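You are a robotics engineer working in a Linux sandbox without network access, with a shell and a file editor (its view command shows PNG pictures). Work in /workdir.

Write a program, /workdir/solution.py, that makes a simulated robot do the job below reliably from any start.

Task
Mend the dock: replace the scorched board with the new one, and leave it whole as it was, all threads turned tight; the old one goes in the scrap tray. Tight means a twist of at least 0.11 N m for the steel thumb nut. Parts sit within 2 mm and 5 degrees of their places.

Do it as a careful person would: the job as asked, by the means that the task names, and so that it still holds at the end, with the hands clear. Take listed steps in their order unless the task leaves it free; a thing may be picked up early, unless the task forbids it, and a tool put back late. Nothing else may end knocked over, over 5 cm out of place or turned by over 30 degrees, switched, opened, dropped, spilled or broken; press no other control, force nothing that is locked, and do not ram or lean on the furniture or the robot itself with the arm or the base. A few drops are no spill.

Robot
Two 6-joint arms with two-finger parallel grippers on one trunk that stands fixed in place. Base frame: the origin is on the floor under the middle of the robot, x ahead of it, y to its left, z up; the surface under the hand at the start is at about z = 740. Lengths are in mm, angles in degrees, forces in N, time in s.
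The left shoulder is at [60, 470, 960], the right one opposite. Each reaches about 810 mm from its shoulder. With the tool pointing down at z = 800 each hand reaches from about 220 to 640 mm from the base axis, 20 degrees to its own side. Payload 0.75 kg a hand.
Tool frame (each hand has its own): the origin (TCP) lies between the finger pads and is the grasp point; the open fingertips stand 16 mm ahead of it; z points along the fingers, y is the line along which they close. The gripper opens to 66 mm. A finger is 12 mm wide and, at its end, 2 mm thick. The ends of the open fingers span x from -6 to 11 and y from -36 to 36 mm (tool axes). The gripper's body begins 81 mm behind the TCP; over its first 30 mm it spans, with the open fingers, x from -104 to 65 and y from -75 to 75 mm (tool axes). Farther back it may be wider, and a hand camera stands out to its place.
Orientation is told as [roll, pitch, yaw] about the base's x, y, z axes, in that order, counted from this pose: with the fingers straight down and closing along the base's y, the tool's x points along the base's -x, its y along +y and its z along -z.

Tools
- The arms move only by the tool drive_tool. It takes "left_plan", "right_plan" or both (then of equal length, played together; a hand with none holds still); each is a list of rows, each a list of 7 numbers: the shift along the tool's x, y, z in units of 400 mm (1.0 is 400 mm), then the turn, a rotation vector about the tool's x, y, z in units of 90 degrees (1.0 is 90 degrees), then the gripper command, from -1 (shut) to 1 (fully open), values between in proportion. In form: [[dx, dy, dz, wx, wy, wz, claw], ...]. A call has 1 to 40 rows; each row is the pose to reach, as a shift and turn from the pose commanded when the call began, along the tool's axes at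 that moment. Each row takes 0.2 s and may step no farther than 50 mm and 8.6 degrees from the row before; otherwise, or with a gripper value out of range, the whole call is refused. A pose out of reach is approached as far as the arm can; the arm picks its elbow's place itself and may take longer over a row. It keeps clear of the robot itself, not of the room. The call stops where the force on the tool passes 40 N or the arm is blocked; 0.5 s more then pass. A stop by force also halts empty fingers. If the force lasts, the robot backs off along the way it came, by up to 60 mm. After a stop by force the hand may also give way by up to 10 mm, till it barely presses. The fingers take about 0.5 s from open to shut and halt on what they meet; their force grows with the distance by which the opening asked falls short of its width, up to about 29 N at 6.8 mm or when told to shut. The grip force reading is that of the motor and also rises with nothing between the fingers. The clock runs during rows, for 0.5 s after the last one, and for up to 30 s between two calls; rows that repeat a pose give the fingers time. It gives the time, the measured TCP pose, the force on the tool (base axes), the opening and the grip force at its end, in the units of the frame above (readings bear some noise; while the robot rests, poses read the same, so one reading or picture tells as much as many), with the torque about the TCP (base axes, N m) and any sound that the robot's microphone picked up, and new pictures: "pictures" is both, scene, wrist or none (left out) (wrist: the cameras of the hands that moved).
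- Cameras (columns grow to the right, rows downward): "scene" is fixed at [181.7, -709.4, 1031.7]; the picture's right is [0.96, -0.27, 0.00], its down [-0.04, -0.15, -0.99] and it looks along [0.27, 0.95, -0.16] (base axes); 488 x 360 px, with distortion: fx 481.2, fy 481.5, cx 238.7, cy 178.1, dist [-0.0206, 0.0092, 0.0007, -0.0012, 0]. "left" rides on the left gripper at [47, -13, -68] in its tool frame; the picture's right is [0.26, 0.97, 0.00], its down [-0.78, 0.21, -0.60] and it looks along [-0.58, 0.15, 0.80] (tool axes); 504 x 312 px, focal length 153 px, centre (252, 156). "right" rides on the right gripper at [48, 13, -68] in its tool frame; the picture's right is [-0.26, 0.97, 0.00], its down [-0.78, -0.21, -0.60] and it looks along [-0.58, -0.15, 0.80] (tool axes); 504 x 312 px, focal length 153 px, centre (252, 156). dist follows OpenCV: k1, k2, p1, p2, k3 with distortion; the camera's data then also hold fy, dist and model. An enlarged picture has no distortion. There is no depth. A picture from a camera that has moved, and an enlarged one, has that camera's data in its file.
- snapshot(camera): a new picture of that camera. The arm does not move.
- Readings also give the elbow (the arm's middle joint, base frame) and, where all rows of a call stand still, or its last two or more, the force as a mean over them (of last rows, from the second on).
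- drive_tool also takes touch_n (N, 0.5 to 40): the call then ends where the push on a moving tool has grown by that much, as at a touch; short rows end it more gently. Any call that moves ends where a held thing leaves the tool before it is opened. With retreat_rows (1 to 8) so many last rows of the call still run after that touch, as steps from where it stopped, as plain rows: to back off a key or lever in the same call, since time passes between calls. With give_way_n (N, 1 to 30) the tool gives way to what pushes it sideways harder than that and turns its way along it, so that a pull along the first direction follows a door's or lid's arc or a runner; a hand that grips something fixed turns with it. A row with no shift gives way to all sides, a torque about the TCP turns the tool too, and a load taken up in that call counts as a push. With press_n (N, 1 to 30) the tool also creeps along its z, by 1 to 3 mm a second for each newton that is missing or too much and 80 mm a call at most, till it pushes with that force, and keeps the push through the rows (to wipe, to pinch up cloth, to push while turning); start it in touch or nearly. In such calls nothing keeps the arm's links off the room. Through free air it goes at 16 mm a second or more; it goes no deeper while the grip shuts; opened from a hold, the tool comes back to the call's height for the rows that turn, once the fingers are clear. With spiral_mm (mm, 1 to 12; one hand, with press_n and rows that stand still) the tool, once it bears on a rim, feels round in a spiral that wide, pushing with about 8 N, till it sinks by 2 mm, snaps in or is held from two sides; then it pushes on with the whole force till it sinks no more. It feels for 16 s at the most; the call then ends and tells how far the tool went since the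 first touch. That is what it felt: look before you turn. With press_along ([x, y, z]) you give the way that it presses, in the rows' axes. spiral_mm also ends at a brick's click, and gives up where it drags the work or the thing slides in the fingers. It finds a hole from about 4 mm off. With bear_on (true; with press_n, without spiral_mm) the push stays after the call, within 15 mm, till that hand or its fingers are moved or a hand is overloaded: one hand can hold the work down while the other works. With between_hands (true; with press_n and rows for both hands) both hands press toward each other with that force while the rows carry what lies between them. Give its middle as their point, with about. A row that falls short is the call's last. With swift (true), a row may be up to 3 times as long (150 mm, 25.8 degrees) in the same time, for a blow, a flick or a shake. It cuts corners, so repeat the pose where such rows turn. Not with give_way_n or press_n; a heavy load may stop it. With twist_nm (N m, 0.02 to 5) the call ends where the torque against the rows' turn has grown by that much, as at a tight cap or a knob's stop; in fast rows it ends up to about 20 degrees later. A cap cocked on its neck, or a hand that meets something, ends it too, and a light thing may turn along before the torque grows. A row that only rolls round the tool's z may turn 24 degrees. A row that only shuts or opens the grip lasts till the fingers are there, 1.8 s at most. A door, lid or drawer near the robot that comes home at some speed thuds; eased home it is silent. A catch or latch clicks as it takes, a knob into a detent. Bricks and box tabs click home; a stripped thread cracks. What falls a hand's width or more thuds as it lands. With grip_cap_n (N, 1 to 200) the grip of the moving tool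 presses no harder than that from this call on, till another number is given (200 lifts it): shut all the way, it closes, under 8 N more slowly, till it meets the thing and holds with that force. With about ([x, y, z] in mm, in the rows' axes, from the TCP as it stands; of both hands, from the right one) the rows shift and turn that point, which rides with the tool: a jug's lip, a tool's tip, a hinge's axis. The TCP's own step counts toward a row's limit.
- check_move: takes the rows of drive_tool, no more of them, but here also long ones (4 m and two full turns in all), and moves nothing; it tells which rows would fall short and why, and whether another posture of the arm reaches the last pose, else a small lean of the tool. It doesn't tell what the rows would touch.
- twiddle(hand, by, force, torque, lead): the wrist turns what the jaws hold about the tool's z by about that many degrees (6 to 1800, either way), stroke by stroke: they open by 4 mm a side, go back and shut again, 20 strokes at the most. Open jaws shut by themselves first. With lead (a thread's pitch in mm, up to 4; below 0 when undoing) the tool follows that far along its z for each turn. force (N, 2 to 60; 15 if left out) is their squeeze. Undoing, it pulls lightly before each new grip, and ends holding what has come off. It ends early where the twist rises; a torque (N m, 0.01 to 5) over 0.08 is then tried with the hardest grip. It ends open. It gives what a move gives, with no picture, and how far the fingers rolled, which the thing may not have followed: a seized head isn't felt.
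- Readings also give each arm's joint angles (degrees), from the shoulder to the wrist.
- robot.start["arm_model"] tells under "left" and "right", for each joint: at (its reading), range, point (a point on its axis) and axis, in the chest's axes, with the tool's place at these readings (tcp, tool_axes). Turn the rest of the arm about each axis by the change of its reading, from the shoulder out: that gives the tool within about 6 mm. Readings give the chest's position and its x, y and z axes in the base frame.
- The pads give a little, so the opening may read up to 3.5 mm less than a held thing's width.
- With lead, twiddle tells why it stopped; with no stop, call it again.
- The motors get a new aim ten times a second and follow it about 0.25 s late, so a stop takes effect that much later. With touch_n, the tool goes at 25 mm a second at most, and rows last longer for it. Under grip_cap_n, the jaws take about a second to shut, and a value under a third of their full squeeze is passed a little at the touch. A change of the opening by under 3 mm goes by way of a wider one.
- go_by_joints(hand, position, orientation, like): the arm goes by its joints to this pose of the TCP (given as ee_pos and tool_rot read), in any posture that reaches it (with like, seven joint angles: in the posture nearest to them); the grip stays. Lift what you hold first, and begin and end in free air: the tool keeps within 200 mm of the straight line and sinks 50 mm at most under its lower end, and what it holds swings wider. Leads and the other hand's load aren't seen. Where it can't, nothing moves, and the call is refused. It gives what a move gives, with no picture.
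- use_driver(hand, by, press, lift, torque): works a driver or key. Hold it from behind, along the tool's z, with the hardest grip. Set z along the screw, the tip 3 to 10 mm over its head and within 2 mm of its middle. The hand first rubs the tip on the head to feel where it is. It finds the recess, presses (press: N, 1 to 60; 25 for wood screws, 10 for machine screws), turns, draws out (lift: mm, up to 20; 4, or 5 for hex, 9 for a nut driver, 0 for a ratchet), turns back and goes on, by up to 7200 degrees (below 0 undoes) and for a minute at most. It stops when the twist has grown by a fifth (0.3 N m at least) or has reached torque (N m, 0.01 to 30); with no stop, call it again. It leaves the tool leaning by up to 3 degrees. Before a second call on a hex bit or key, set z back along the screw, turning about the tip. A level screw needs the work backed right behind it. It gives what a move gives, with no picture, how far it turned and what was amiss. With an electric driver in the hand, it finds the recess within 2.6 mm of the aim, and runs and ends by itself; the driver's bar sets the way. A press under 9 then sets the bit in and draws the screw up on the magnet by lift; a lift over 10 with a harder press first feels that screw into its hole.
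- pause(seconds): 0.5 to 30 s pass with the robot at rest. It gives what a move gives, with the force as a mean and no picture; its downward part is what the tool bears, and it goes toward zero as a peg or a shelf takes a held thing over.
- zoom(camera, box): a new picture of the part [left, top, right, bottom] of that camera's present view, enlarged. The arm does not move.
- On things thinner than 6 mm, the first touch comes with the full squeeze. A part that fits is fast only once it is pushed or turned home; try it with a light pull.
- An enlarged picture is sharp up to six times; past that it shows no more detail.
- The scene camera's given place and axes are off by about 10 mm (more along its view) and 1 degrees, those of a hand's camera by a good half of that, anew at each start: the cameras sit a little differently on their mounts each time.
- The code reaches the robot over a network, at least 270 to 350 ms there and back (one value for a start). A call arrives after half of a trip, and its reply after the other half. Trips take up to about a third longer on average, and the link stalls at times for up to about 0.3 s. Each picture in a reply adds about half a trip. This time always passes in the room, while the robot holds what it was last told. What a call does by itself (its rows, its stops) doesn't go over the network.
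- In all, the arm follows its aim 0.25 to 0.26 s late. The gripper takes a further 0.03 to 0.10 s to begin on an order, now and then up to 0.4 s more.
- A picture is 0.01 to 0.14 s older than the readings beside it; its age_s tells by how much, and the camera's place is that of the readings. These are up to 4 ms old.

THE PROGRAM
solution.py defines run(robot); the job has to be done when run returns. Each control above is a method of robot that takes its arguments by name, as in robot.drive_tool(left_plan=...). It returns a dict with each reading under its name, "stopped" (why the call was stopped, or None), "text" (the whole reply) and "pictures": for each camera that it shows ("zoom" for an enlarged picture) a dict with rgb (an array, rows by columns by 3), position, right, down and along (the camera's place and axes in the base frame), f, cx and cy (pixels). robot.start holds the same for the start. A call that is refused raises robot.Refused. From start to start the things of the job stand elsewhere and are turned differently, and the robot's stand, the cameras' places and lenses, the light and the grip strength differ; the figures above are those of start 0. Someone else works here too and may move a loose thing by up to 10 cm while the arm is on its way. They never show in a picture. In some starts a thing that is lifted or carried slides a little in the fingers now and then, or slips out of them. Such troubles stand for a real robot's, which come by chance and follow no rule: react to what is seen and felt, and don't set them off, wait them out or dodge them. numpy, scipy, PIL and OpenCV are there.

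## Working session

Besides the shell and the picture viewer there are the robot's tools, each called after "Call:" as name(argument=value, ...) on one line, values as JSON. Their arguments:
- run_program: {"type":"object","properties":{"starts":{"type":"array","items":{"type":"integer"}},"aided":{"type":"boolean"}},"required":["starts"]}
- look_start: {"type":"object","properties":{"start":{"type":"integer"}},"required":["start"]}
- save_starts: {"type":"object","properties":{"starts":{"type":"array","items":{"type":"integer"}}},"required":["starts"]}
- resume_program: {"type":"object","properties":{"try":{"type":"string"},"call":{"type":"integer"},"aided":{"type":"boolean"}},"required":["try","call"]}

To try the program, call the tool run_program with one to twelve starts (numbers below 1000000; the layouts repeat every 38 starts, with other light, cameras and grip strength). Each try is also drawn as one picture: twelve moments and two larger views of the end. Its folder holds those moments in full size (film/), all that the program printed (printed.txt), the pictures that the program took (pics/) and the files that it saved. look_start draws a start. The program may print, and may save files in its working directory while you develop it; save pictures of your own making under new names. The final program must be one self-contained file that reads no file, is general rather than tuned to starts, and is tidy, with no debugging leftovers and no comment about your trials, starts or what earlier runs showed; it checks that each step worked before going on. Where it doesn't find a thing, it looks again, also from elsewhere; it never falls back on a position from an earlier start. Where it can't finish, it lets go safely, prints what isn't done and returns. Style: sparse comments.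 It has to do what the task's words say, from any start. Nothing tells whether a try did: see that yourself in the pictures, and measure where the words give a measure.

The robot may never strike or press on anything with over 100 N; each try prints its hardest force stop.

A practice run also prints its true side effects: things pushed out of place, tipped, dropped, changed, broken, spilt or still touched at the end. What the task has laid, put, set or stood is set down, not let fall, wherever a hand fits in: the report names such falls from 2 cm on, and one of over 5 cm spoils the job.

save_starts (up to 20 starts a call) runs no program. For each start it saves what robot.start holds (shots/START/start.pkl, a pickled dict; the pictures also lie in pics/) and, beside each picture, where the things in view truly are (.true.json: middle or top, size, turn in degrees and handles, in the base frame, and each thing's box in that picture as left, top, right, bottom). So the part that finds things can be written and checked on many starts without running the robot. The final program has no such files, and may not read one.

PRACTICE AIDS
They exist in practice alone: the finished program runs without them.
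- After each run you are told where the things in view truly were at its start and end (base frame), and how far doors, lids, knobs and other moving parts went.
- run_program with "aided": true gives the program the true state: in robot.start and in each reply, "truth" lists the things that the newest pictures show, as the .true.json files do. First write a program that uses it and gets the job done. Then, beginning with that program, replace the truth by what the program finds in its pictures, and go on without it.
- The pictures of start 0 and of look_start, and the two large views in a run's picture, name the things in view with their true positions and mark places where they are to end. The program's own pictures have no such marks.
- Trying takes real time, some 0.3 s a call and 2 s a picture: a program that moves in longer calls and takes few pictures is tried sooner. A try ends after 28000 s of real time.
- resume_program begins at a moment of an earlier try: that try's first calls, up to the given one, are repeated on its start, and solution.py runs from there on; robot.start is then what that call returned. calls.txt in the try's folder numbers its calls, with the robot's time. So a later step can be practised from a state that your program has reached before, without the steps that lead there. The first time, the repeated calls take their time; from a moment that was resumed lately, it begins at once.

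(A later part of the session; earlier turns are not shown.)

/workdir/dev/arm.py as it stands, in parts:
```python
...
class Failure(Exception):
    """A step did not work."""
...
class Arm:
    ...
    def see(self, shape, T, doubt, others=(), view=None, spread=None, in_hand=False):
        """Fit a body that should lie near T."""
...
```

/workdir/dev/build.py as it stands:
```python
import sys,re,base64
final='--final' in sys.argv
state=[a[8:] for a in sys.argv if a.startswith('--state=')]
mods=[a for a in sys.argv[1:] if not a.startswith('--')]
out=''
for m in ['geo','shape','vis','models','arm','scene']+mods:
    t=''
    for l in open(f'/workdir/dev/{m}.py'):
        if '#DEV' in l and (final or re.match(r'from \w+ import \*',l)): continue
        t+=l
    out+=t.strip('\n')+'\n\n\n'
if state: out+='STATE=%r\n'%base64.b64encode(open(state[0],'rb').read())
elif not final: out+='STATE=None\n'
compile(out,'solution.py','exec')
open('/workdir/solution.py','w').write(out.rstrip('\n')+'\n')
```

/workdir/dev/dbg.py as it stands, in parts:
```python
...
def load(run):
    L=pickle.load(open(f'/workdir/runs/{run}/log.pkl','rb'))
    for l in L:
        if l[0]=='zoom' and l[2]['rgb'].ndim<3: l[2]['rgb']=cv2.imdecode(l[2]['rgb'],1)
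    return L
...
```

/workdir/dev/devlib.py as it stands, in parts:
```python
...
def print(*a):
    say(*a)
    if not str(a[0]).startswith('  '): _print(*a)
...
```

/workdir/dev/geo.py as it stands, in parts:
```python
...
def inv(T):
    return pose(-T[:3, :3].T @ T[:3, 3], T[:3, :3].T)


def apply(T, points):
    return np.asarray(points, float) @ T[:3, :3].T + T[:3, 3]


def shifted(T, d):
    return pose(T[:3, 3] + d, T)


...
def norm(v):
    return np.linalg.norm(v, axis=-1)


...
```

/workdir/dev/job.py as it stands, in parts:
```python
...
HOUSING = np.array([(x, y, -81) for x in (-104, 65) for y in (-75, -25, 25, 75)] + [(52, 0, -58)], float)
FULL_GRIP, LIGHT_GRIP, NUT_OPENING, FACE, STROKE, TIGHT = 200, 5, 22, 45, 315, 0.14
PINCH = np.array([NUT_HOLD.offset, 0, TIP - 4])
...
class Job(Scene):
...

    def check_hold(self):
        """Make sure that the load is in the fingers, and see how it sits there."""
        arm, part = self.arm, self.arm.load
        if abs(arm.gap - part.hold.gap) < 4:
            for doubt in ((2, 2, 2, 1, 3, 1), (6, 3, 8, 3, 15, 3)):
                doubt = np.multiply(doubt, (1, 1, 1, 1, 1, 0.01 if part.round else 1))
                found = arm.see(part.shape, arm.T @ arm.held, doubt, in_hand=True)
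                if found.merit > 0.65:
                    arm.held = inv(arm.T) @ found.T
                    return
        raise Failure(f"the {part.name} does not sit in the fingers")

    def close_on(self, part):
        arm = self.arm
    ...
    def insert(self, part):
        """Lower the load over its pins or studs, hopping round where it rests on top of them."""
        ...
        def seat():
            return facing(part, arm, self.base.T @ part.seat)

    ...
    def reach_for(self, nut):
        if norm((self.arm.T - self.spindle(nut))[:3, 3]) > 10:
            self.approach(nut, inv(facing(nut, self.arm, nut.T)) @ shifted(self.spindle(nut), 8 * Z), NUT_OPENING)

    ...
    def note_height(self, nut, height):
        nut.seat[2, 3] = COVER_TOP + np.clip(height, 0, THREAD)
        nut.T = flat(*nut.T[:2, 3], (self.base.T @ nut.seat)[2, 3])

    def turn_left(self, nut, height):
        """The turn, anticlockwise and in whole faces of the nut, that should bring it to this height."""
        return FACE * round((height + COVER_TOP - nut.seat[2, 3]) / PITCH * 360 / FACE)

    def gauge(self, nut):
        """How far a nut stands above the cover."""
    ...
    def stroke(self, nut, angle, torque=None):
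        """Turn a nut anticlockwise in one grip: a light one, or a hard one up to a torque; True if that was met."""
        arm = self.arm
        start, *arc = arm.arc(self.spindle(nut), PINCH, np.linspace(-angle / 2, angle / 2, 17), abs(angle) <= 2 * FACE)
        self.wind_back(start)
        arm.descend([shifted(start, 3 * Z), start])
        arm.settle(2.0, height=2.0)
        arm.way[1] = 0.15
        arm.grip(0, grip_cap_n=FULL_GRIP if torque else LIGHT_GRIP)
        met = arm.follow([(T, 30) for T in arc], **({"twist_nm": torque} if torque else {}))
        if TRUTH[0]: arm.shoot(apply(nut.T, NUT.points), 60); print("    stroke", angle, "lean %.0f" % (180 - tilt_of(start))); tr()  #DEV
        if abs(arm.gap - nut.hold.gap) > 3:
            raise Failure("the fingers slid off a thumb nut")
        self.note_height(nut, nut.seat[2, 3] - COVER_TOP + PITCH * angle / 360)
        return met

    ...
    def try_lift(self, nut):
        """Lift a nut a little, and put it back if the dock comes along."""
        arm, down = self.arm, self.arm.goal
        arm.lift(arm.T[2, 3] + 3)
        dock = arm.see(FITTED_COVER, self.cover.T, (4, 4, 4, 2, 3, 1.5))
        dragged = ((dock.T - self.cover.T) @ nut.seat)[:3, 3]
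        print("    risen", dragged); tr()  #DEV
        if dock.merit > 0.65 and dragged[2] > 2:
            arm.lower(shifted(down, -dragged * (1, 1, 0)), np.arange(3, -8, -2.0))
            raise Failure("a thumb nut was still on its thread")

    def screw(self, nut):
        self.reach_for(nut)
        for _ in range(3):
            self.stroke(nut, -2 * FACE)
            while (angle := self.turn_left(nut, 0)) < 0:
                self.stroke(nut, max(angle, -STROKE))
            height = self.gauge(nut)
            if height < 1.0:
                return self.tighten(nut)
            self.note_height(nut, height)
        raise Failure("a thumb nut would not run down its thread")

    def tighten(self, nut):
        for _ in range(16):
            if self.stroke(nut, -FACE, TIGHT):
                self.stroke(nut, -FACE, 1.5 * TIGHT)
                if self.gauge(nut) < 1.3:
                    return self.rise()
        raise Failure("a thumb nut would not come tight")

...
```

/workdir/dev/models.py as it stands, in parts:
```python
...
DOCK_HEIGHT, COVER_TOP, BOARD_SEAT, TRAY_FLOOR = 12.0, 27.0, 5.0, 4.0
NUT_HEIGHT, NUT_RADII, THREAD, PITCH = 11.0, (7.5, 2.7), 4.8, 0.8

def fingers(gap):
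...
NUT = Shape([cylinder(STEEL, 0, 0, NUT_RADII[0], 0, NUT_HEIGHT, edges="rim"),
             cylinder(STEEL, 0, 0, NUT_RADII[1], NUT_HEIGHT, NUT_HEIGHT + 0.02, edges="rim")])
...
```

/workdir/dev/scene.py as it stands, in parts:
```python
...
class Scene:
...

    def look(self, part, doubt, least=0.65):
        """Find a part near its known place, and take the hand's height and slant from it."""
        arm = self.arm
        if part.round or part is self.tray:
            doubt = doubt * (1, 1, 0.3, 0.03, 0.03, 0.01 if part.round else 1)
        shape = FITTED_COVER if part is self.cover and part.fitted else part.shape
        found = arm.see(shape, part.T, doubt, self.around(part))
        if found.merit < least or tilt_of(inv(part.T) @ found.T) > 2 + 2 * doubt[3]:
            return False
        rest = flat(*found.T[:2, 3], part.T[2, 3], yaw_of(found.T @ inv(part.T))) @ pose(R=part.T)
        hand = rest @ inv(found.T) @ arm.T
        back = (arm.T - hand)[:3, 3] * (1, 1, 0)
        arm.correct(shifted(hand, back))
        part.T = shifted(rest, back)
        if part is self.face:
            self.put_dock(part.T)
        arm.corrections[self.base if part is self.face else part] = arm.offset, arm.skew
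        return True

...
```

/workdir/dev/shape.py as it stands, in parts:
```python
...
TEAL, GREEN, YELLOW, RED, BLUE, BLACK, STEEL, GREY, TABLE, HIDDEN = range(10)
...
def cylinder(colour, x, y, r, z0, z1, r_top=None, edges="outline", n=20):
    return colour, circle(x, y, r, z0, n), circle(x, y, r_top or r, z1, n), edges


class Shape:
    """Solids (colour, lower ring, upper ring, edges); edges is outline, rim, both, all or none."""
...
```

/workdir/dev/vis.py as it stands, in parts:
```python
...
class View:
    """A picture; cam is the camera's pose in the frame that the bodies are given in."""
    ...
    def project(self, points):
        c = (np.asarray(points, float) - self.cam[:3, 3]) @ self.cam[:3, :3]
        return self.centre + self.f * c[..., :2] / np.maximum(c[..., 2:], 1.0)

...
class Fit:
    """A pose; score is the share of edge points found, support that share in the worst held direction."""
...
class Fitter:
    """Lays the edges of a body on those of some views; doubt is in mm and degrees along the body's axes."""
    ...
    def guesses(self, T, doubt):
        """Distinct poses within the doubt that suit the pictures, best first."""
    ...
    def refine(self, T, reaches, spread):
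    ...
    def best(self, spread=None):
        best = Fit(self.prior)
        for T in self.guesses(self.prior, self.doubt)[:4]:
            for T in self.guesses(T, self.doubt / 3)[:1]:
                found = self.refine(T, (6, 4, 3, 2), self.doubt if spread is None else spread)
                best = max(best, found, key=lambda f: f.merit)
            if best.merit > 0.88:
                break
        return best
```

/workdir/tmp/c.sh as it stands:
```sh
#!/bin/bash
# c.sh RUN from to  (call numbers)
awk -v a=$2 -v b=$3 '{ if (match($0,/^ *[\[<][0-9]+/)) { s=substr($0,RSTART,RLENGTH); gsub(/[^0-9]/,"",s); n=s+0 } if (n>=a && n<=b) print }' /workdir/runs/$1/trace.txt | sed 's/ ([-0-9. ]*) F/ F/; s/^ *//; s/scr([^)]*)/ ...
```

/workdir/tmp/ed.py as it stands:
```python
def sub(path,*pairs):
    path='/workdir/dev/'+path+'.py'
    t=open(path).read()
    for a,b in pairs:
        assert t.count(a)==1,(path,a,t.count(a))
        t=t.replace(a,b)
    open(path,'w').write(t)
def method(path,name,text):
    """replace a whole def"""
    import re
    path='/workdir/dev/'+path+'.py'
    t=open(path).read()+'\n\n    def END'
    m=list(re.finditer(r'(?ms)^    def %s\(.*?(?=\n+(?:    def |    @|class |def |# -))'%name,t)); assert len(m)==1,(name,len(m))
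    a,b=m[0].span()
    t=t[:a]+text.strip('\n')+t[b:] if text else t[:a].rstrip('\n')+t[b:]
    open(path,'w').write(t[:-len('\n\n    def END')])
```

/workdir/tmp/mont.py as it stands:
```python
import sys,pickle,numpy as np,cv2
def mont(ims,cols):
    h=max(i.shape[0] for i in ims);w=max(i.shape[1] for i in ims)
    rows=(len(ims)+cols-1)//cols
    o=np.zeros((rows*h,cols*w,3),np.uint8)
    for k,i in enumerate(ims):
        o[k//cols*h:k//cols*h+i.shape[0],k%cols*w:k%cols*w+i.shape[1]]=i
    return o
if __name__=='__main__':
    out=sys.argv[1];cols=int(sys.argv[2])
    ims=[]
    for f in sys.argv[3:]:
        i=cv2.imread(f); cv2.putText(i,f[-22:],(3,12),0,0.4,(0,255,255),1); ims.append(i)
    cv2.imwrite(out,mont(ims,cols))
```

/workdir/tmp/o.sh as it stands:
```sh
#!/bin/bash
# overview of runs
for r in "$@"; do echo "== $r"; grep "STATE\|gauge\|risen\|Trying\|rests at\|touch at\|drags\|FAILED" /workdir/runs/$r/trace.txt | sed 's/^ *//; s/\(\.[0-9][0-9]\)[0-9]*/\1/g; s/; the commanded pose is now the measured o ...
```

```bash
cd /workdir; tmp/c.sh 039_start19 142 200 170; cat tmp/f.py
```

```text
[142] 228.8 l (531.3 43.3 790.1) e(1.5 2.2 -0.9) F(6.1 -3.6 2.8) Tz -0.04 q7 -49.9 gap 14.4
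[143] 232.9 l (533.7 44.6 791.5) e(-0.4 -0.8 1.3) F(-1.1 1.7 0.0) Tz -0.05 q7 60.7 gap 13.4
stroke 90 lean 20
TRUE new(470 -49 748;99,0) cov(530 95 768;-90,0) ste(529 150 784;-90,0) ste(531 45 796;-64,5) bas(530 95 766;-90,0) 
[145] 234.9 l (533.7 45.5 791.5) e(-0.4 0.1 1.3) F(-4.9 4.9 -0.2) Tz -0.05 q7 60.8 gap 12.8
[146] 236.1 l (533.9 45.2 791.6) e(-0.4 -1.0 1.4) F(3.4 -1.8 0.3) Tz 0.05 q7 60.9 gap 12.8
[147] 237.4 l (533.2 45.2 792.9) e(-1.1 -1.0 -1.1) F(9.9 -10.0 -2.5) Tz 0.02 q7 60.8 gap 12.8
[148] 238.7 l (532.7 45.7 793.6) e(-1.6 -0.5 -2.9) F(2.7 -3.1 -3.5) Tz 0.0 q7 60.8 gap 12.8
[149] 239.8 l (532.8 46.0 795.8) e(-1.5 -0.2 -2.5) F(3.9 -4.0 -3.5) Tz -0.05 q7 60.8 gap 12.8
<150> FITTED_COVER 0.78 0.70 at (531.6 92.8 752.2) -92.3 tilt 1.2 moved (-0.2 -2.4 0.2) (-1.2 -0.2 -0.0)
risen [-0.4  -1.75  1.28]
TRUE new(470 -49 748;99,0) cov(530 95 768;-90,0) ste(529 150 784;-90,0) ste(530 47 800;-64,4) bas(530 95 766;-90,0) 
[151] 242.4 l (533.3 45.5 812.9) e(-1.0 -0.7 -2.8) F(0.8 -0.7 -4.3) Tz -0.04 q7 59.9 gap 12.8
<152> NUT 0.51 0.52 at (528.9 45.2 805.0) -41.9 tilt 0.8 moved (-0.8 0.5 -0.6) (-0.8 -0.9 0.0)
<153> NUT 0.54 0.50 at (529.6 44.1 802.0) -41.9 tilt 9.4 moved (-0.2 -0.4 -4.0) (6.0 6.7 -0.0)
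Trying again: the thumb nut does not sit in the fingers.
TRUE new(470 -49 748;99,0) cov(530 95 768;-90,0) ste(529 150 784;-90,0) ste(531 46 818;-63,4) bas(530 95 766;-90,0) 
STATE 153 0 242.4
TRUE new(470 -49 748;99,0) cov(530 95 768;-90,0) ste(529 150 784;-90,0) ste(531 46 818;-63,4) bas(530 95 766;-90,0) 
[154] 245.0 l (533.8 45.1 815.0) e(-0.5 -1.1 -0.7) F(1.1 -1.7 -3.4) Tz -0.02 q7 59.9 gap 12.8
plan cover left cost 4.9 lean 24 [ 374. -112.  740.] -90 True
plan thumb nut left cost 1.0 lean 22 [518. 256. 740.] -25 True
[155] 248.2 l (522.7 257.2 815.3) e(1.5 -0.5 -0.4) F(5.7 -4.3 -1.7) Tz 0.09 q7 69.2 gap 12.8
bare 49 0
[157] 249.9 l (522.2 257.5 815.1) e(1.0 -0.2 -0.6) F(6.0 -3.7 -2.1) Tz 0.09 q7 69.2 gap 12.8
[158] 252.2 l (522.3 257.0 775.6) e(1.1 -0.6 1.9) F(1.2 -0.4 1.6) Tz 0.03 q7 72.3 gap 12.8
<159> NUT 0.52 0.45 at (518.5 255.7 766.7) -24.8 tilt 0.7 moved (-0.4 0.1 -0.7) (-0.3 -0.7 0.0)
<160> NUT 1.00 1.00 at (520.9 256.8 773.2) -24.8 tilt 5.0 moved (2.1 1.0 5.9) (-2.0 -4.6 0.0)
[161] 255.3 l (518.3 256.3 760.7) e(-0.9 -0.2 -1.1) F(-5.1 3.2 1.7) Tz -0.03 q7 68.4 gap 12.8
[162] 257.1 l (518.8 255.5 752.1) e(-0.5 -1.1 0.4) F(-3.0 2.1 2.5) Tz 0.07 q7 68.3 gap 12.8
[163] 258.4 l (518.6 255.5 749.7) e(-0.7 -1.1 0.0) F(-2.8 1.1 1.9) Tz 0.09 q7 68.4 gap 12.8
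[164] 259.6 l (518.8 255.4 749.0) e(-0.5 -1.2 1.3) F(-2.5 1.9 1.4) Tz 0.04 q7 68.4 gap 12.8
[165] 260.9 l (518.5 256.1 745.9) e(-0.7 -0.5 0.2) F(-3.8 2.3 1.6) Tz 0.04 q7 68.5 gap 12.8
[166] 262.2 l (519.3 256.1 744.6) e(0.0 -0.5 0.9) F(-2.7 1.8 2.0) Tz 0.06 q7 68.7 gap 12.8
[167] 263.5 l (519.6 256.0 742.9) e(0.3 -0.6 1.2) F(-4.3 2.4 5.1) Tz 0.04 q7 68.8 gap 12.8
touch at 1.2
[168] 264.6 l (520.7 256.0 741.8) e(1.4 -0.6 0.1) F(-1.6 0.6 -0.5) Tz 0.01 q7 69.1 gap 12.8
[169] 266.1 l (521.9 254.7 742.0) e(2.7 -1.9 0.3) F(3.8 -2.1 -1.9) Tz 0.03 q7 69.1 gap 25.9
[170] 268.5 l (520.9 254.8 767.4) e(1.6 -1.8 -0.3) F(1.6 -1.9 -4.2) Tz -0.02 q7 67.3 gap 25.9
<171> NUT 1.00 1.00 at (519.4 254.8 739.8) -24.8 tilt 0.0 moved (1.0 -0.6 -0.2) (-0.0 0.0 0.0)
plan cover left cost 4.9 lean 24 [ 374. -112.  740.] -90 True
plan thumb nut left cost 1.4 lean 0 [518. 256. 740.] -25 True
[172] 272.0 l (518.4 256.6 813.5) e(-0.9 -0.0 -2.5) F(0.0 -1.2 -3.7) Tz -0.01 q7 64.9 gap 25.9
[173] 273.9 l (520.1 254.3 815.0) e(-1.1 0.3 -1.0) F(-6.9 4.3 -0.2) Tz 0.01 q7 4.0 gap 25.9
<174> NUT 0.38 0.30 at (516.7 257.6 740.0) -24.8 tilt 0.0 moved (-2.7 2.8 0.0) (0.0 -0.0 0.0)
<175> NUT 0.26 0.22 at (516.1 257.6 740.1) -24.8 tilt 0.0 moved (-3.3 2.7 0.1) (0.0 0.0 -0.0)
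<177> NUT 0.81 0.75 at (519.9 254.1 739.8) 0.0 tilt 0.0 moved (-0.1 -0.1 -0.2) (-0.0 -0.0 0.0)
Trying again: the thumb nut was not where it had been.
TRUE new(470 -49 748;99,0) cov(530 95 768;-90,0) ste(529 150 784;-90,0) ste(519 256 745;-47,0) bas(530 95 766;-90,0) 
STATE 177 0 273.9
TRUE new(470 -49 748;99,0) cov(530 95 768;-90,0) ste(529 150 784;-90,0) ste(519 256 745;-47,0) bas(530 95 766;-90,0) 
plan cover left cost 4.9 lean 24 [ 374. -112.  740.] -90 True
plan thumb nut left cost 1.4 lean 0 [518. 256. 740.] -25 True
[178] 278.0 l (522.0 253.2 815.2) e(0.2 -0.1 -0.8) F(-6.4 3.0 0.7) Tz 0.05 q7 3.9 gap 25.9
<179> NUT 0.73 0.64 at (520.0 254.2 740.0) 0.0 tilt 0.0 moved (0.0 0.2 -0.0) (-0.0 0.0 0.0)
[180] 279.7 l (522.2 253.1 815.4) e(0.4 -0.4 -0.6) F(-6.0 2.6 0.1) Tz -0.01 q7 3.9 gap 25.9
[181] 282.8 l (523.5 252.4 768.1) e(1.7 -1.0 2.6) F(0.4 -0.3 1.9) Tz -0.02 q7 3.7 gap 25.9
<182> NUT 0.40 0.32 at (514.6 254.1 740.0) 0.0 tilt 0.0 moved (-5.4 -0.1 -0.0) (0.0 -0.0 -0.0)
<183> NUT 0.50 0.49 at (514.6 254.1 739.9) 0.0 tilt 0.0 moved (-5.4 -0.2 -0.1) (0.0 -0.0 0.0)
[184] 286.9 l (521.2 253.1 815.5) e(-0.6 -0.3 -0.5) F(0.2 -0.6 -3.8) Tz -0.01 q7 3.7 gap 25.9
<186> NUT 0.37 0.32 at (517.1 255.0 738.5) 0.0 tilt 0.0 moved (-2.8 0.7 -1.5) (0.0 0.0 0.0)
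<187> NUT 0.39 0.32 at (529.6 187.4 740.4) 0.0 tilt 0.0 moved (4.0 3.1 0.4) (-0.0 0.0 0.0)
<188> NUT 0.00 0.00 at (623.6 287.1 740.0) 0.0 tilt 0.0 moved (0.0 0.0 0.0) (0.0 0.0 0.0)
<189> NUT 0.00 0.00 at (522.1 160.4 779.0) 0.0 tilt 0.0 moved (0.0 0.0 0.0) (0.0 0.0 0.0)
[190] 291.6 l (519.6 253.8 862.4) e(-0.4 -0.4 -1.6) F(0.5 1.3 -3.4) Tz -0.02 q7 3.7 gap 25.9
<192> NUT 0.80 0.68 at (520.8 254.1 739.6) 0.0 tilt 0.0 moved (0.1 -0.1 -0.4) (-0.0 0.0 0.0)
Trying again: the thumb nut was not where it had been.
TRUE new(470 -49 748;99,0) cov(530 95 768;-90,0) ste(529 150 784;-90,0) ste(519 256 745;-47,0) bas(530 95 766;-90,0) 
STATE 192 0 291.6
TRUE new(470 -49 748;99,0) cov(530 95 768;-90,0) ste(529 150 784;-90,0) ste(519 256 745;-47,0) bas(530 95 766;-90,0) 
plan cover left cost 4.9 lean 24 [ 374. -112.  740.] -90 True
plan thumb nut left cost 1.4 lean 0 [518. 256. 740.] -25 True
[193] 294.2 l (522.8 253.8 818.1) e(0.2 0.6 2.1) F(1.7 -0.6 2.0) Tz -0.04 q7 3.9 gap 25.9
<194> NUT 0.80 0.74 at (520.0 254.1 740.0) -0.0 tilt 0.0 moved (-0.8 -0.0 0.0) (-0.0 -0.0 -0.0)
[195] 296.0 l (521.7 254.2 817.2) e(-0.1 0.9 1.2) F(-4.8 2.6 0.0) Tz 0.01 q7 3.9 gap 25.9
[196] 299.1 l (523.3 253.1 767.2) e(1.5 -0.1 1.7) F(2.1 -1.6 2.8) Tz -0.05 q7 3.6 gap 25.9
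<197> NUT 0.89 0.86 at (519.6 254.3 739.9) -0.0 tilt 0.0 moved (-0.5 0.2 -0.1) (0.0 0.0 -0.0)
[198] 300.9 l (521.7 253.9 762.5) e(0.4 0.5 1.0) F(1.5 -0.9 2.6) Tz -0.03 q7 3.6 gap 25.9
[199] 302.2 l (521.3 253.8 757.2) e(-0.1 0.4 -0.3) F(-0.4 0.3 1.4) Tz -0.02 q7 3.6 gap 25.9
<200> NUT 0.83 0.79 at (519.1 254.1 740.0) -0.0 tilt 0.0 moved (-0.5 -0.2 0.0) (-0.0 -0.0 0.0)
import sys; sys.path.insert(0,'/workdir/dev')
from dbg import *
import models
from models import *
L=load(sys.argv[1]); cols=int(sys.argv[2]); sc=float(sys.argv[3])
idx=[]
for a in sys.argv[4:]:
    if '-' in a: x,y=a.split('-'); idx+=list(range(int(x),min(len(L),int(y))+1))
    else: idx.append(int(a))
ims=[]
for i in idx:
    l=L[i-1]
    if l[0]!='zoom': continue
    v=View(l[2],l[4]@l[3]['mount'],l[3]['tint']); fits=[]; txt=str(i)
    for f in l[3]['fits']:
        if not hasattr(models,f['shape']): continue
        s=getattr(models,f['shape']); oth=[(fingers(l[3]['gap']),l[4])]+[(getattr(models,n),t) for n,t in f['others'] if hasattr(models,n)]
        e=Edges(v,s,f['found'],oth,3)
        if not len(e.pixel): continue
        off,q=e.search(2); F=Fit(f['found']); F.matches=[(e,e.pixel+e.normal*off[:,None],q)]; fits.append(F)
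        txt+=' %s %.2f %.2f'%(f['shape'],f['score'],f['support'])
    ims.append(draw(v,fits,sc=sc,text=txt))
sheet(ims,cols)
```

```bash
cd /workdir/dev; python3 ../tmp/f.py 039_start19 3 0.9 152 153 171 174 177 179 182 197 200
```

```text
(no output)
```

View /workdir/tmp/a.png

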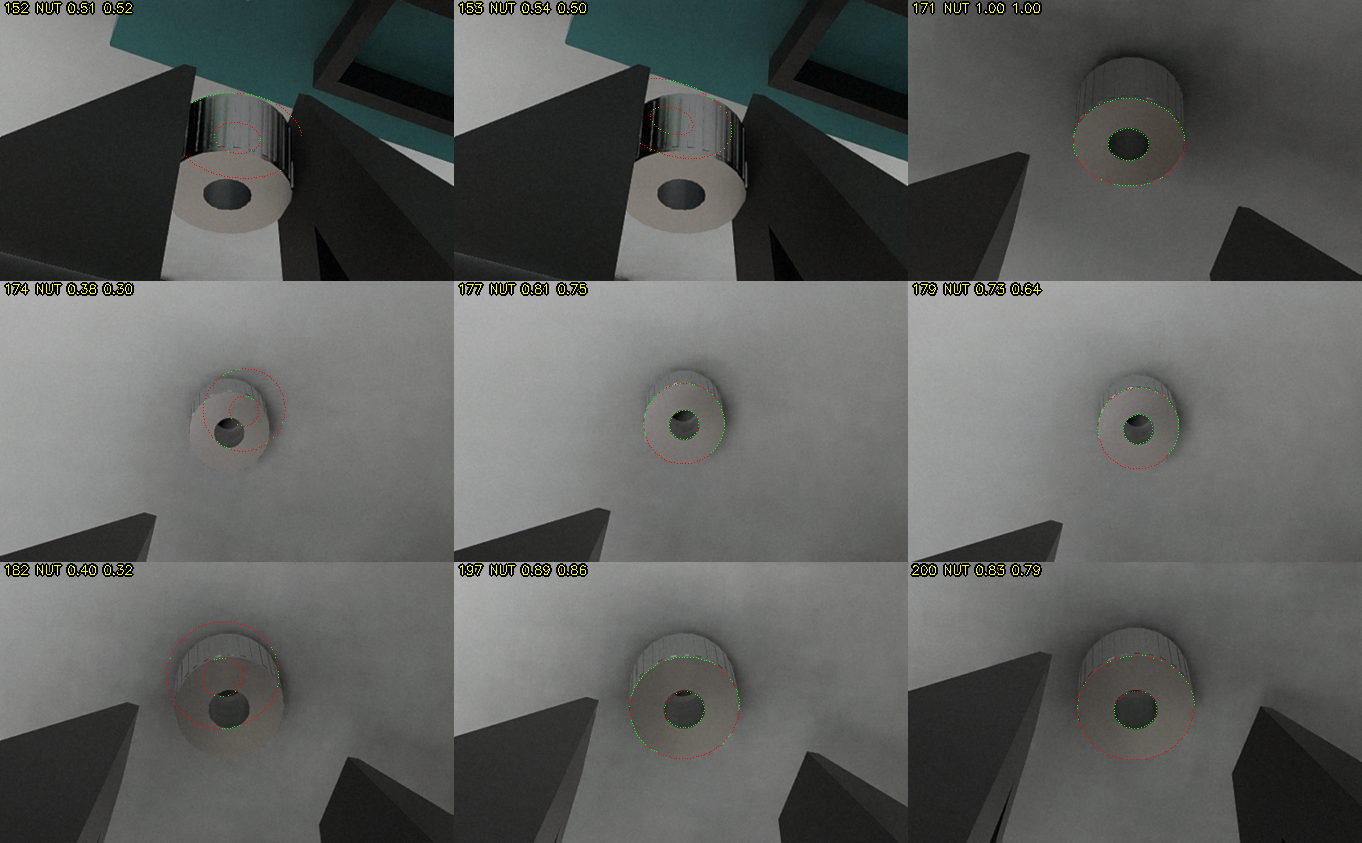

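```bash
cd /workdir/dev; cat dbg.py | head -40; cat ../tmp/reg.py; for r in ../runs/0[23]*; do echo -n "$(basename $r):$(grep -c '> NUT' $r/trace.txt 2>/dev/null) "; done
```

```text
from vis import *
import sys,pickle,glob
sys.path.insert(0,'/workdir/tmp')
from mont import mont
np.set_printoptions(precision=2,suppress=True,linewidth=200)
def draw(view,fits=(),bodies=(),sc=1,text=''):
    im=cv2.resize(np.clip(view.rgb,0,255).astype(np.uint8)[:,:,::-1],None,fx=sc,fy=sc,interpolation=cv2.INTER_CUBIC)
    def dot(p,c):
        p=(p+0.5)*sc-0.5
        if sc>1: cv2.circle(im,(int(p[0]*16),int(p[1]*16)),12,c,-1,cv2.LINE_AA,4)
        elif 0<=p[0]<im.shape[1]-1 and 0<=p[1]<im.shape[0]-1: im[int(p[1]+.5),int(p[0]+.5)]=c
    for i,(s,T) in enumerate(bodies):
        for p in Edges(view,s,T,[b for j,b in enumerate(bodies) if j!=i],3).pixel: dot(p,(255,0,255))
    for f in fits:
        for e,tg,q in f.matches:
            if e.view is not view: continue
            px=view.project(apply(f.T,e.points));r=((px-tg)*e.normal).sum(1)
            for p,a,b in zip(px,r,q): dot(p,(0,255,0) if abs(a)<1.2 and b>.15 else (0,0,255))
    cv2.putText(im,text,(3,12),0,0.42,(0,0,0),3);cv2.putText(im,text,(3,12),0,0.42,(0,255,255),1)
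    return im
def bundle(build,par,obs,free=None,reach=3,prior=1.0):
    """obs: list of (list of (view,kwargs,others)), T; one GN step on par, poses marginalised"""
    keys=list(free or par); H=np.eye(len(keys))*prior; g=np.zeros(len(keys)); cache={}
    def shapes(kw):
        k=tuple(kw.items())
        if k not in cache: cache[k]=[build(**par,**kw)]+[build(**{**par,n:par[n]+1e-3},**kw) for n in keys]
        return cache[k]
    allr=[];sc=[]
    for o in obs:
        T=o['T']
        for it in range(2):
            Js=[];rs=[];ws=[]
            for v,kw,oth in o['views']:
                S=shapes(kw);e=Edges(v,S[0],T,oth,3)
                if not len(e.pixel): continue
                off,q=e.search(reach);tg=e.pixel+e.normal*off[:,None]
                res=lambda s,T:((v.project(apply(T,s.at(e.edge,e.t)))-tg)*e.normal).sum(1)
                r=res(S[0],T)
                Js.append(np.stack([(res(S[0],T@pose(d[:3]*.01,rot(d[3:]*.01)))-r)/.01 for d in np.eye(6)]+[(res(s,T)-r)/1e-3 for s in S[1:]],1))
                rs.append(r);ws.append(q*np.clip(1-(r/(reach*1.0))**2,0,1)**2)
import sys; sys.path.insert(0,'/workdir/dev')
from dbg import *
import models
from models import *
want=sys.argv[1].split(',')
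rng=np.random.default_rng(0)
for run in sys.argv[2:]:
    L=load(run); out={}
    for i,l in enumerate(L):
        if l[0]!='zoom': continue
        for f in l[3]['fits']:
            if f['shape'] not in want or f['spread'] is not None: continue
            s=getattr(models,f['shape']); cam=l[4]@l[3]['mount']
            k=2 if f['shape'] in('NUT','STUD','LOOSE_NUT') and l[2]['f']/norm(apply(f['T'],s.middle)-cam[:3,3])>4.5 else 1
            v=View(l[2],cam,l[3]['tint'],k)
            oth=[(fingers(l[3]['gap']),l[4])]+[(getattr(models,n),t) for n,t in f['others'] if hasattr(models,n) and not(n==f['shape'] and norm((t-f['T'])[:3,3])<4)]
            F=Fitter([v],[s],f['T'],oth,f['doubt']).best()
            d=cam[:3,0]*(1,1,0)*rng.choice([-1,1])*(f['doubt'][0]*1.5+(5 if k==2 else 15))
            N=Fitter([v],[s],shifted(f['T'],d),oth,f['doubt']).best()
            neg=N.merit if norm((N.T-F.T)[:3,3])>2 else 0
            out.setdefault(f['shape'],[]).append('%d:%.2f>%.2f%s/%.2f'%(i+1,(2*f['score']+f['support'])/3,F.merit,'[%.1f]'%norm((F.T-f['found'])[:3,3]) if norm((F.T-f['found'])[:3,3])>.4 else '',neg))
    for k,v in out.items(): print(run,k,*v)
020_start3: 021_start3: 022_start3: 023_start3: 024_start0:0 024_start19:0 024_start22:0 024_start9:0 025_start0:14 025_start9:7 026_start0:12 026_start9:12 027_start0:22 028_start0:0 029_start0:0 030_start0:0 031_start19:8 031_start9:12 032_start9:0 033_start9: 034_start9: 035_start19:1 035_start9:44 036_start9:0 037_start9:0 038_start19:8 038_start9:8 039_start19:33 039_start9:14 
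```

```bash
cd /workdir/dev; cat > ../tmp/n2.py <<'EOF'
import sys; sys.path.insert(0,'/workdir/dev')
from dbg import *
import models,time
from models import *
rng=np.random.default_rng(0)
H=11.0
def nut(edges,h0=0.0): return Shape([cylinder(STEEL, 0, 0, NUT_RADII[0], h0, H, edges=edges),cylinder(STEEL, 0, 0, NUT_RADII[1], H, H + 0.02, edges="rim")])
def best2(self,spread=None):
    best = Fit(self.prior)
    for T in (*self.guesses(self.prior, self.doubt)[:4], self.prior):
        for T in self.guesses(T, self.doubt / 3)[:1]:
            found = self.refine(T, (6, 4, 3, 2), self.doubt if spread is None else spread)
            best = max(best, found, key=lambda f: f.merit)
        if best.merit > 0.88: break
    return best
V={'rim':(nut('rim'),Fitter.best),'rim+p':(nut('rim'),best2),'both':(nut('both'),Fitter.best),'both+p':(nut('both'),best2),'both.5':(nut('both',0.5),best2),'both1':(nut('both',1.0),best2)}
for run in sys.argv[1:]:
    L=load(run); R=[]
    for i,l in enumerate(L):
        if l[0]!='zoom': continue
        for f in l[3]['fits']:
            if f['shape']!='NUT' or f['T'][2,3]>745 and rng.random()<.5: continue
            cam=l[4]@l[3]['mount']; k=2 if l[2]['f']/norm(apply(f['T'],NUT.middle)-cam[:3,3])>4.5 else 1
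            v=View(l[2],cam,l[3]['tint'],k)
            oth=[(fingers(l[3]['gap']),l[4])]+[(getattr(models,n),t) for n,t in f['others'] if hasattr(models,n) and not(n==f['shape'] and norm((t-f['T'])[:3,3])<4)]
            F=[b(Fitter([v],[s],f['T'],oth,f['doubt'],NUT.middle)) for s,b in V.values()]
            ref=max(F,key=lambda x:x.merit)
            if ref.merit<.6: continue
            px=lambda x:v.project(apply(x.T,H*Z))
            R.append([(x.merit,norm(px(x)-px(ref))>3,(x.T-F[1].T)[2,3]) for x in F])
    R=np.array(R); print(run,len(R))
    for k,n in enumerate(V): print('   ',n,'miss',R[:,k,1].sum(),'merit pct',np.percentile(R[:,k,0],[0,10,50]),'dz',np.median(R[:,k,2]).round(2))
EOF
(python3 ../tmp/n2.py 039_start19 027_start0 > ../tmp/o1 &) ; python3 ../tmp/n2.py 035_start9 039_start9; sleep 10; cat ../tmp/o1
```

```text
035_start9 4
    rim miss 0.0 merit pct [0.93 0.94 0.97] dz 0.0
    rim+p miss 0.0 merit pct [0.93 0.94 0.97] dz 0.0
    both miss 0.0 merit pct [0.83 0.83 0.84] dz -0.01
    both+p miss 0.0 merit pct [0.83 0.83 0.84] dz -0.01
    both.5 miss 0.0 merit pct [0.82 0.82 0.84] dz 0.02
    both1 miss 0.0 merit pct [0.74 0.75 0.78] dz 0.01
039_start9 10
    rim miss 0.0 merit pct [0.93 0.94 0.97] dz 0.0
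    rim+p miss 0.0 merit pct [0.93 0.94 0.97] dz 0.0
    both miss 0.0 merit pct [0.73 0.74 0.83] dz -0.01
    both+p miss 0.0 merit pct [0.73 0.74 0.83] dz -0.01
    both.5 miss 0.0 merit pct [0.73 0.77 0.84] dz 0.02
    both1 miss 0.0 merit pct [0.72 0.76 0.79] dz 0.02
039_start19 23
    rim miss 4.0 merit pct [0.35 0.4  0.9 ] dz 0.0
    rim+p miss 0.0 merit pct [0.7  0.76 0.91] dz 0.0
    both miss 0.0 merit pct [0.6  0.71 0.8 ] dz -0.02
    both+p miss 0.0 merit pct [0.6  0.71 0.8 ] dz -0.02
    both.5 miss 0.0 merit pct [0.61 0.71 0.82] dz 0.01
    both1 miss 0.0 merit pct [0.62 0.67 0.8 ] dz -0.0
027_start0 16
    rim miss 0.0 merit pct [0.93 0.95 0.99] dz 0.0
    rim+p miss 0.0 merit pct [0.93 0.95 0.99] dz 0.0
    both miss 0.0 merit pct [0.77 0.78 0.83] dz -0.02
    both+p miss 0.0 merit pct [0.77 0.78 0.83] dz 0.0
    both.5 miss 0.0 merit pct [0.74 0.76 0.82] dz -0.08
    both1 miss 0.0 merit pct [0.83 0.85 0.9 ] dz -0.27
```

```bash
cd /workdir/tmp; cat > e.py <<'EOF'
from ed import *
sub('vis',('for T in self.guesses(self.prior, self.doubt)[:4]:','for T in (*self.guesses(self.prior, self.doubt)[:4], self.prior):'))
sub('models',('11.0, (7.5, 2.7)','10.5, (7.5, 2.7)'))
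sub('scene',('least=0.65','least=0.62'))
method('job','check_hold','''
    def check_hold(self):
        """Make sure that the load is in the fingers, and see how it sits there."""
        arm, part = self.arm, self.arm.load
        slight, large = np.array([(2, 2, 2, 1, 3, 1), (6, 3, 8, 3, 15, 3)]) * (1, 1, 1, 1, 1, 0.01 if part.round else 1)
        if abs(arm.gap - part.hold.gap) < 4:
            for height, doubt in ((0, slight), (0, large), (5, large), (-5, large)):
                found = arm.see(part.shape, shifted(arm.T @ arm.held, height * Z), doubt, in_hand=True)
                if found.merit > 0.65:
                    arm.held = inv(arm.T) @ found.T
                    return
        raise Failure(f"the {part.name} does not sit in the fingers")
''')
method('job','turn_left','')
sub('job',('abs(angle) <= 2 * FACE)','abs(angle) == FACE)'),
('''            raise Failure("a thumb nut was still on its thread")''','''            self.note_height(nut, THREAD - 0.2)
            raise Failure("a thumb nut was still on its thread")'''),
('FULL_GRIP, LIGHT_GRIP, NUT_OPENING, FACE, STROKE, TIGHT = 200, 5, 22, 45, 315, 0.14','FULL_GRIP, LIGHT_GRIP, NUT_OPENING, FACE, TIGHT = 200, 5, 22, 45, 0.14'))
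method('job','unscrew','''
    def spin(self, nut, height):
        """Run a loose nut to this height; odd numbers of its faces bring each new grip onto two of them."""
        while faces := round((height + COVER_TOP - nut.seat[2, 3]) / PITCH * 360 / FACE):
            self.stroke(nut, np.sign(faces) * FACE * max(n for n in (1, 3, 5, 7) if n <= abs(faces)))

    def unscrew(self, nut):
        """End with the nut in the grip: let go at the thread's end, it may catch again."""
        self.reach_for(nut)
        for _ in range(4):
            while nut.seat[2, 3] < COVER_TOP + 0.15:
                self.stroke(nut, FACE, 0.6)
            self.spin(nut, THREAD - 0.1)
            height = self.gauge(nut)
            if height > THREAD - 0.9:
                self.spin(nut, THREAD)
                return self.stroke(nut, FACE)
            self.note_height(nut, height if height > 0.8 else 0)
        raise Failure("a thumb nut would not come undone")
''')
method('job','screw','''
    def screw(self, nut):
        self.reach_for(nut)
        for _ in range(3):
            self.stroke(nut, -FACE)
            self.spin(nut, 0)
            height = self.gauge(nut)
            if height < 1.0:
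                return self.tighten(nut)
            self.note_height(nut, height - 0.3)
        raise Failure("a thumb nut would not run down its thread")
''')
EOF
python3 e.py; cd ../dev; python3 build.py devlib job devrun
```

```text
(no output)
```

Call:
run_program(starts=[9,19,15,35], aided=true)

```text
start 9: the program ran to its end; ended at 1274 s after 796 calls; force stops 0; side effects: none; picture: runs/040_start9/film.png
truly, at the start (base frame, mm): new board middle [320.0, 12.0, 748.0], turned 143.0 degrees; dock cover middle [480.0, -55.0, 768.0], turned -90.0 degrees; steel thumb nut middle [480.0, 0.0, 784.0], turned -90.0 degrees; steel thumb nut middle [480.0, -105.0, 784.0], turned -90.0 degrees; scrap tray top [609.0, 37.0, 744.0], turned -77.0 degrees; dock base middle [480.0, -55.0, 766.0], turned -90.0 degrees; scrap tray middle [609.0, 37.0, 750.0], turned -77.0 degrees
truly, at the end (base frame, mm): new board middle [480.0, -55.0, 765.0], turned -90.0 degrees; dock cover middle [479.0, -54.0, 768.0], turned -90.0 degrees; steel thumb nut middle [480.0, 0.0, 784.0], turned -68.0 degrees; steel thumb nut middle [480.0, -105.0, 784.0], turned -76.0 degrees; scorched board middle [610.0, 40.0, 752.0], turned -66.0 degrees; scrap tray top [609.0, 37.0, 744.0], turned -77.0 degrees; middle frame middle [590.0, -580.0, 751.0], turned -92.0 degrees

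start 19: the program ran to its end; ended at 650 s after 412 calls; force stops 0; side effects: none; picture: runs/040_start19/film.png
truly, at the start (base frame, mm): new board middle [470.0, -49.0, 748.0], turned 99.0 degrees; dock cover middle [530.0, 95.0, 768.0], turned -90.0 degrees; steel thumb nut middle [530.0, 150.0, 784.0], turned -90.0 degrees; steel thumb nut middle [530.0, 45.0, 784.0], turned -90.0 degrees; scrap tray top [403.0, 148.0, 744.0], turned -130.0 degrees; scrap tray middle [403.0, 148.0, 750.0], turned -130.0 degrees; dock base middle [530.0, 95.0, 766.0], turned -90.0 degrees
truly, at the end (base frame, mm): new board middle [470.0, -49.0, 748.0], turned 99.0 degrees; dock cover middle [356.0, -16.0, 756.0], turned -88.0 degrees; steel thumb nut middle [388.0, 274.0, 745.0], turned -30.0 degrees; steel thumb nut middle [516.0, 256.0, 745.0], turned -23.0 degrees; scorched board middle [402.0, 147.0, 752.0], turned -130.0 degrees; scrap tray top [403.0, 148.0, 744.0], turned -130.0 degrees; scrap tray middle [403.0, 148.0, 750.0], turned -130.0 degrees; middle frame middle [640.0, -430.0, 751.0], turned -92.0 degrees
FAILED fit the new board no arm can take the new board where it must go

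start 15: the program ran to its end; ended at 599 s after 393 calls; force stops 0; side effects: none; picture: runs/040_start15/film.png
truly, at the start (base frame, mm): new board middle [540.0, -2.0, 748.0], turned 139.0 degrees; dock cover middle [430.0, -5.0, 768.0], turned -90.0 degrees; steel thumb nut middle [430.0, 50.0, 784.0], turned -90.0 degrees; steel thumb nut middle [430.0, -55.0, 784.0], turned -90.0 degrees; scrap tray top [531.0, 131.0, 744.0], turned -84.0 degrees; dock base middle [430.0, -5.0, 766.0], turned -90.0 degrees; scrap tray middle [531.0, 131.0, 750.0], turned -84.0 degrees
truly, at the end (base frame, mm): new board middle [540.0, -2.0, 748.0], turned 139.0 degrees; dock cover middle [297.0, -104.0, 756.0], turned -86.0 degrees; steel thumb nut middle [329.0, 55.0, 745.0], turned -53.0 degrees; steel thumb nut middle [392.0, -169.0, 745.0], turned -43.0 degrees; scorched board middle [533.0, 128.0, 752.0], turned -84.0 degrees; scrap tray top [531.0, 131.0, 744.0], turned -84.0 degrees; middle frame middle [540.0, -530.0, 751.0], turned -92.0 degrees; scrap tray middle [531.0, 131.0, 750.0], turned -84.0 degrees
FAILED fit the new board no arm can take the new board where it must go

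start 35: the program ran to its end; ended at 1253 s after 835 calls; force stops 0; side effects: none; picture: runs/040_start35/film.png
truly, at the start (base frame, mm): new board middle [332.0, -1.0, 748.0], turned 29.0 degrees; dock cover middle [480.0, 45.0, 768.0], turned -90.0 degrees; steel thumb nut middle [480.0, 100.0, 784.0], turned -90.0 degrees; steel thumb nut middle [480.0, -5.0, 784.0], turned -90.0 degrees; scrap tray top [358.0, 168.0, 744.0], turned -53.0 degrees; scrap tray middle [358.0, 168.0, 750.0], turned -53.0 degrees; dock base middle [480.0, 45.0, 766.0], turned -90.0 degrees
truly, at the end (base frame, mm): new board middle [480.0, 46.0, 765.0], turned -91.0 degrees; dock cover middle [480.0, 44.0, 768.0], turned -90.0 degrees; steel thumb nut middle [481.0, 100.0, 784.0], turned -63.0 degrees; steel thumb nut middle [480.0, -5.0, 784.0], turned -75.0 degrees; scorched board middle [358.0, 168.0, 752.0], turned -53.0 degrees; scrap tray top [358.0, 168.0, 744.0], turned -53.0 degrees; scrap tray middle [358.0, 168.0, 750.0], turned -53.0 degrees; middle frame middle [590.0, -480.0, 751.0], turned -92.0 degrees
Trying again: the cover was not where it had been.
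```

```bash
cd /workdir; tmp/o.sh $(ls runs | grep ^040)
```

```text
== 040_start15
 S43:1 t53.2
gauge 4.5 of 4.7|risen [ 0.48 -0.46 0.1 ]|touch at 1.1| S170:2 t256.2
gauge 5.1 of 4.7|risen [0.02 0.44 0.14]|touch at 2.0| S310:3 t475.0
touch at 0.0| S345:4 t528.0
drags 0.76 0.72 2.90|drags 0.77 0.54 9.23|touch at -0.9| S390:5 t589.9
FAILED fit the new board no arm can take the new board where it must go|
== 040_start19
 S43:1 t55.1
gauge 4.9 of 4.7|risen [-0.15 -0.31 0.07]|touch at 1.4| S179:2 t280.7
gauge 4.9 of 4.7|risen [ 0.12 -0.24 0.42]|touch at 1.1| S314:3 t504.4
touch at -1.2| S348:4 t555.5
drags 0.45 0.75 5.81|drags 0.74 0.74 4.47|drags 0.76 0.65 1.30|drags 0.75 0.60 9.14|touch at -0.9| S409:5 t641.2
FAILED fit the new board no arm can take the new board where it must go|
== 040_start35
 S41:1 t52.2
gauge 4.8 of 4.7|risen [-1.26 -0.88 -0.04]|touch at 1.9| S176:2 t265.2
gauge 4.9 of 4.7|risen [-1.51 0.05 0.89]|touch at 0.4| S307:3 t473.3
touch at 4.4| S339:4 t519.2
drags 0.79 0.77 0.08|drags 0.76 0.54 11.53|touch at -0.7| S379:5 t572.8
rests at [[0.6,-0.1,-0.3],[0.2,-0.1,-0.3]] | S417:6 t625.1
Trying again: the cover was not where it had been.| S429:6 t639.4
touch at 1.8|rests at [[5.3,-1.9,12.8],[4.8,-1.9,12.9]] |rests at [[2.9,0.1,12.2],[2.3,0.2,12.4]] |rests at [[2.2,0.3,12.2],[1.8,0.3,12.5]] |rests at [[5.1,-0.2,12.6],[5.0,-0.2,12.8]] [2.18 0. 0. ]|rests at [[-0.2,0.2,0.6],[-0.4,0.2,0.9]] [-2.18 0. 0. ]| S546:7 t801.3
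rests at [[0.9,-0.5,-0.6]] |gauge 0.3 of 0.0|gauge 0.2 of 0.0| S692:8 t1023.1
rests at [[1.3,-0.7,0.2]] |gauge 0.3 of 0.0|gauge 0.2 of 0.0| S832:9 t1246.1

== 040_start9
 S43:1 t55.9
gauge 5.0 of 4.7|risen [-0.81 -0.24 0.41]|touch at 0.8| S170:2 t274.1
gauge 4.5 of 4.7|risen [-0.65 -0.07 0.55]|touch at 2.7| S301:3 t498.9
touch at 0.4| S335:4 t552.9
drags 0.41 0.87 5.93|drags 0.80 0.81 0.34|drags 0.72 0.34 4.98|touch at -2.0| S406:5 t653.5
rests at [[0.9,0.3,0.8],[0.7,0.3,0.5]] | S449:6 t719.3
rests at [[1.2,0.7,0.6],[1.3,0.7,0.4]] | S496:7 t788.1
rests at [[0.7,0.4,0.1]] |gauge 0.1 of 0.0|gauge 0.1 of 0.0| S650:8 t1035.5
rests at [[0.3,0.7,-0.5]] |gauge 0.2 of 0.0|gauge 0.2 of 0.0| S794:9 t1268.6
```

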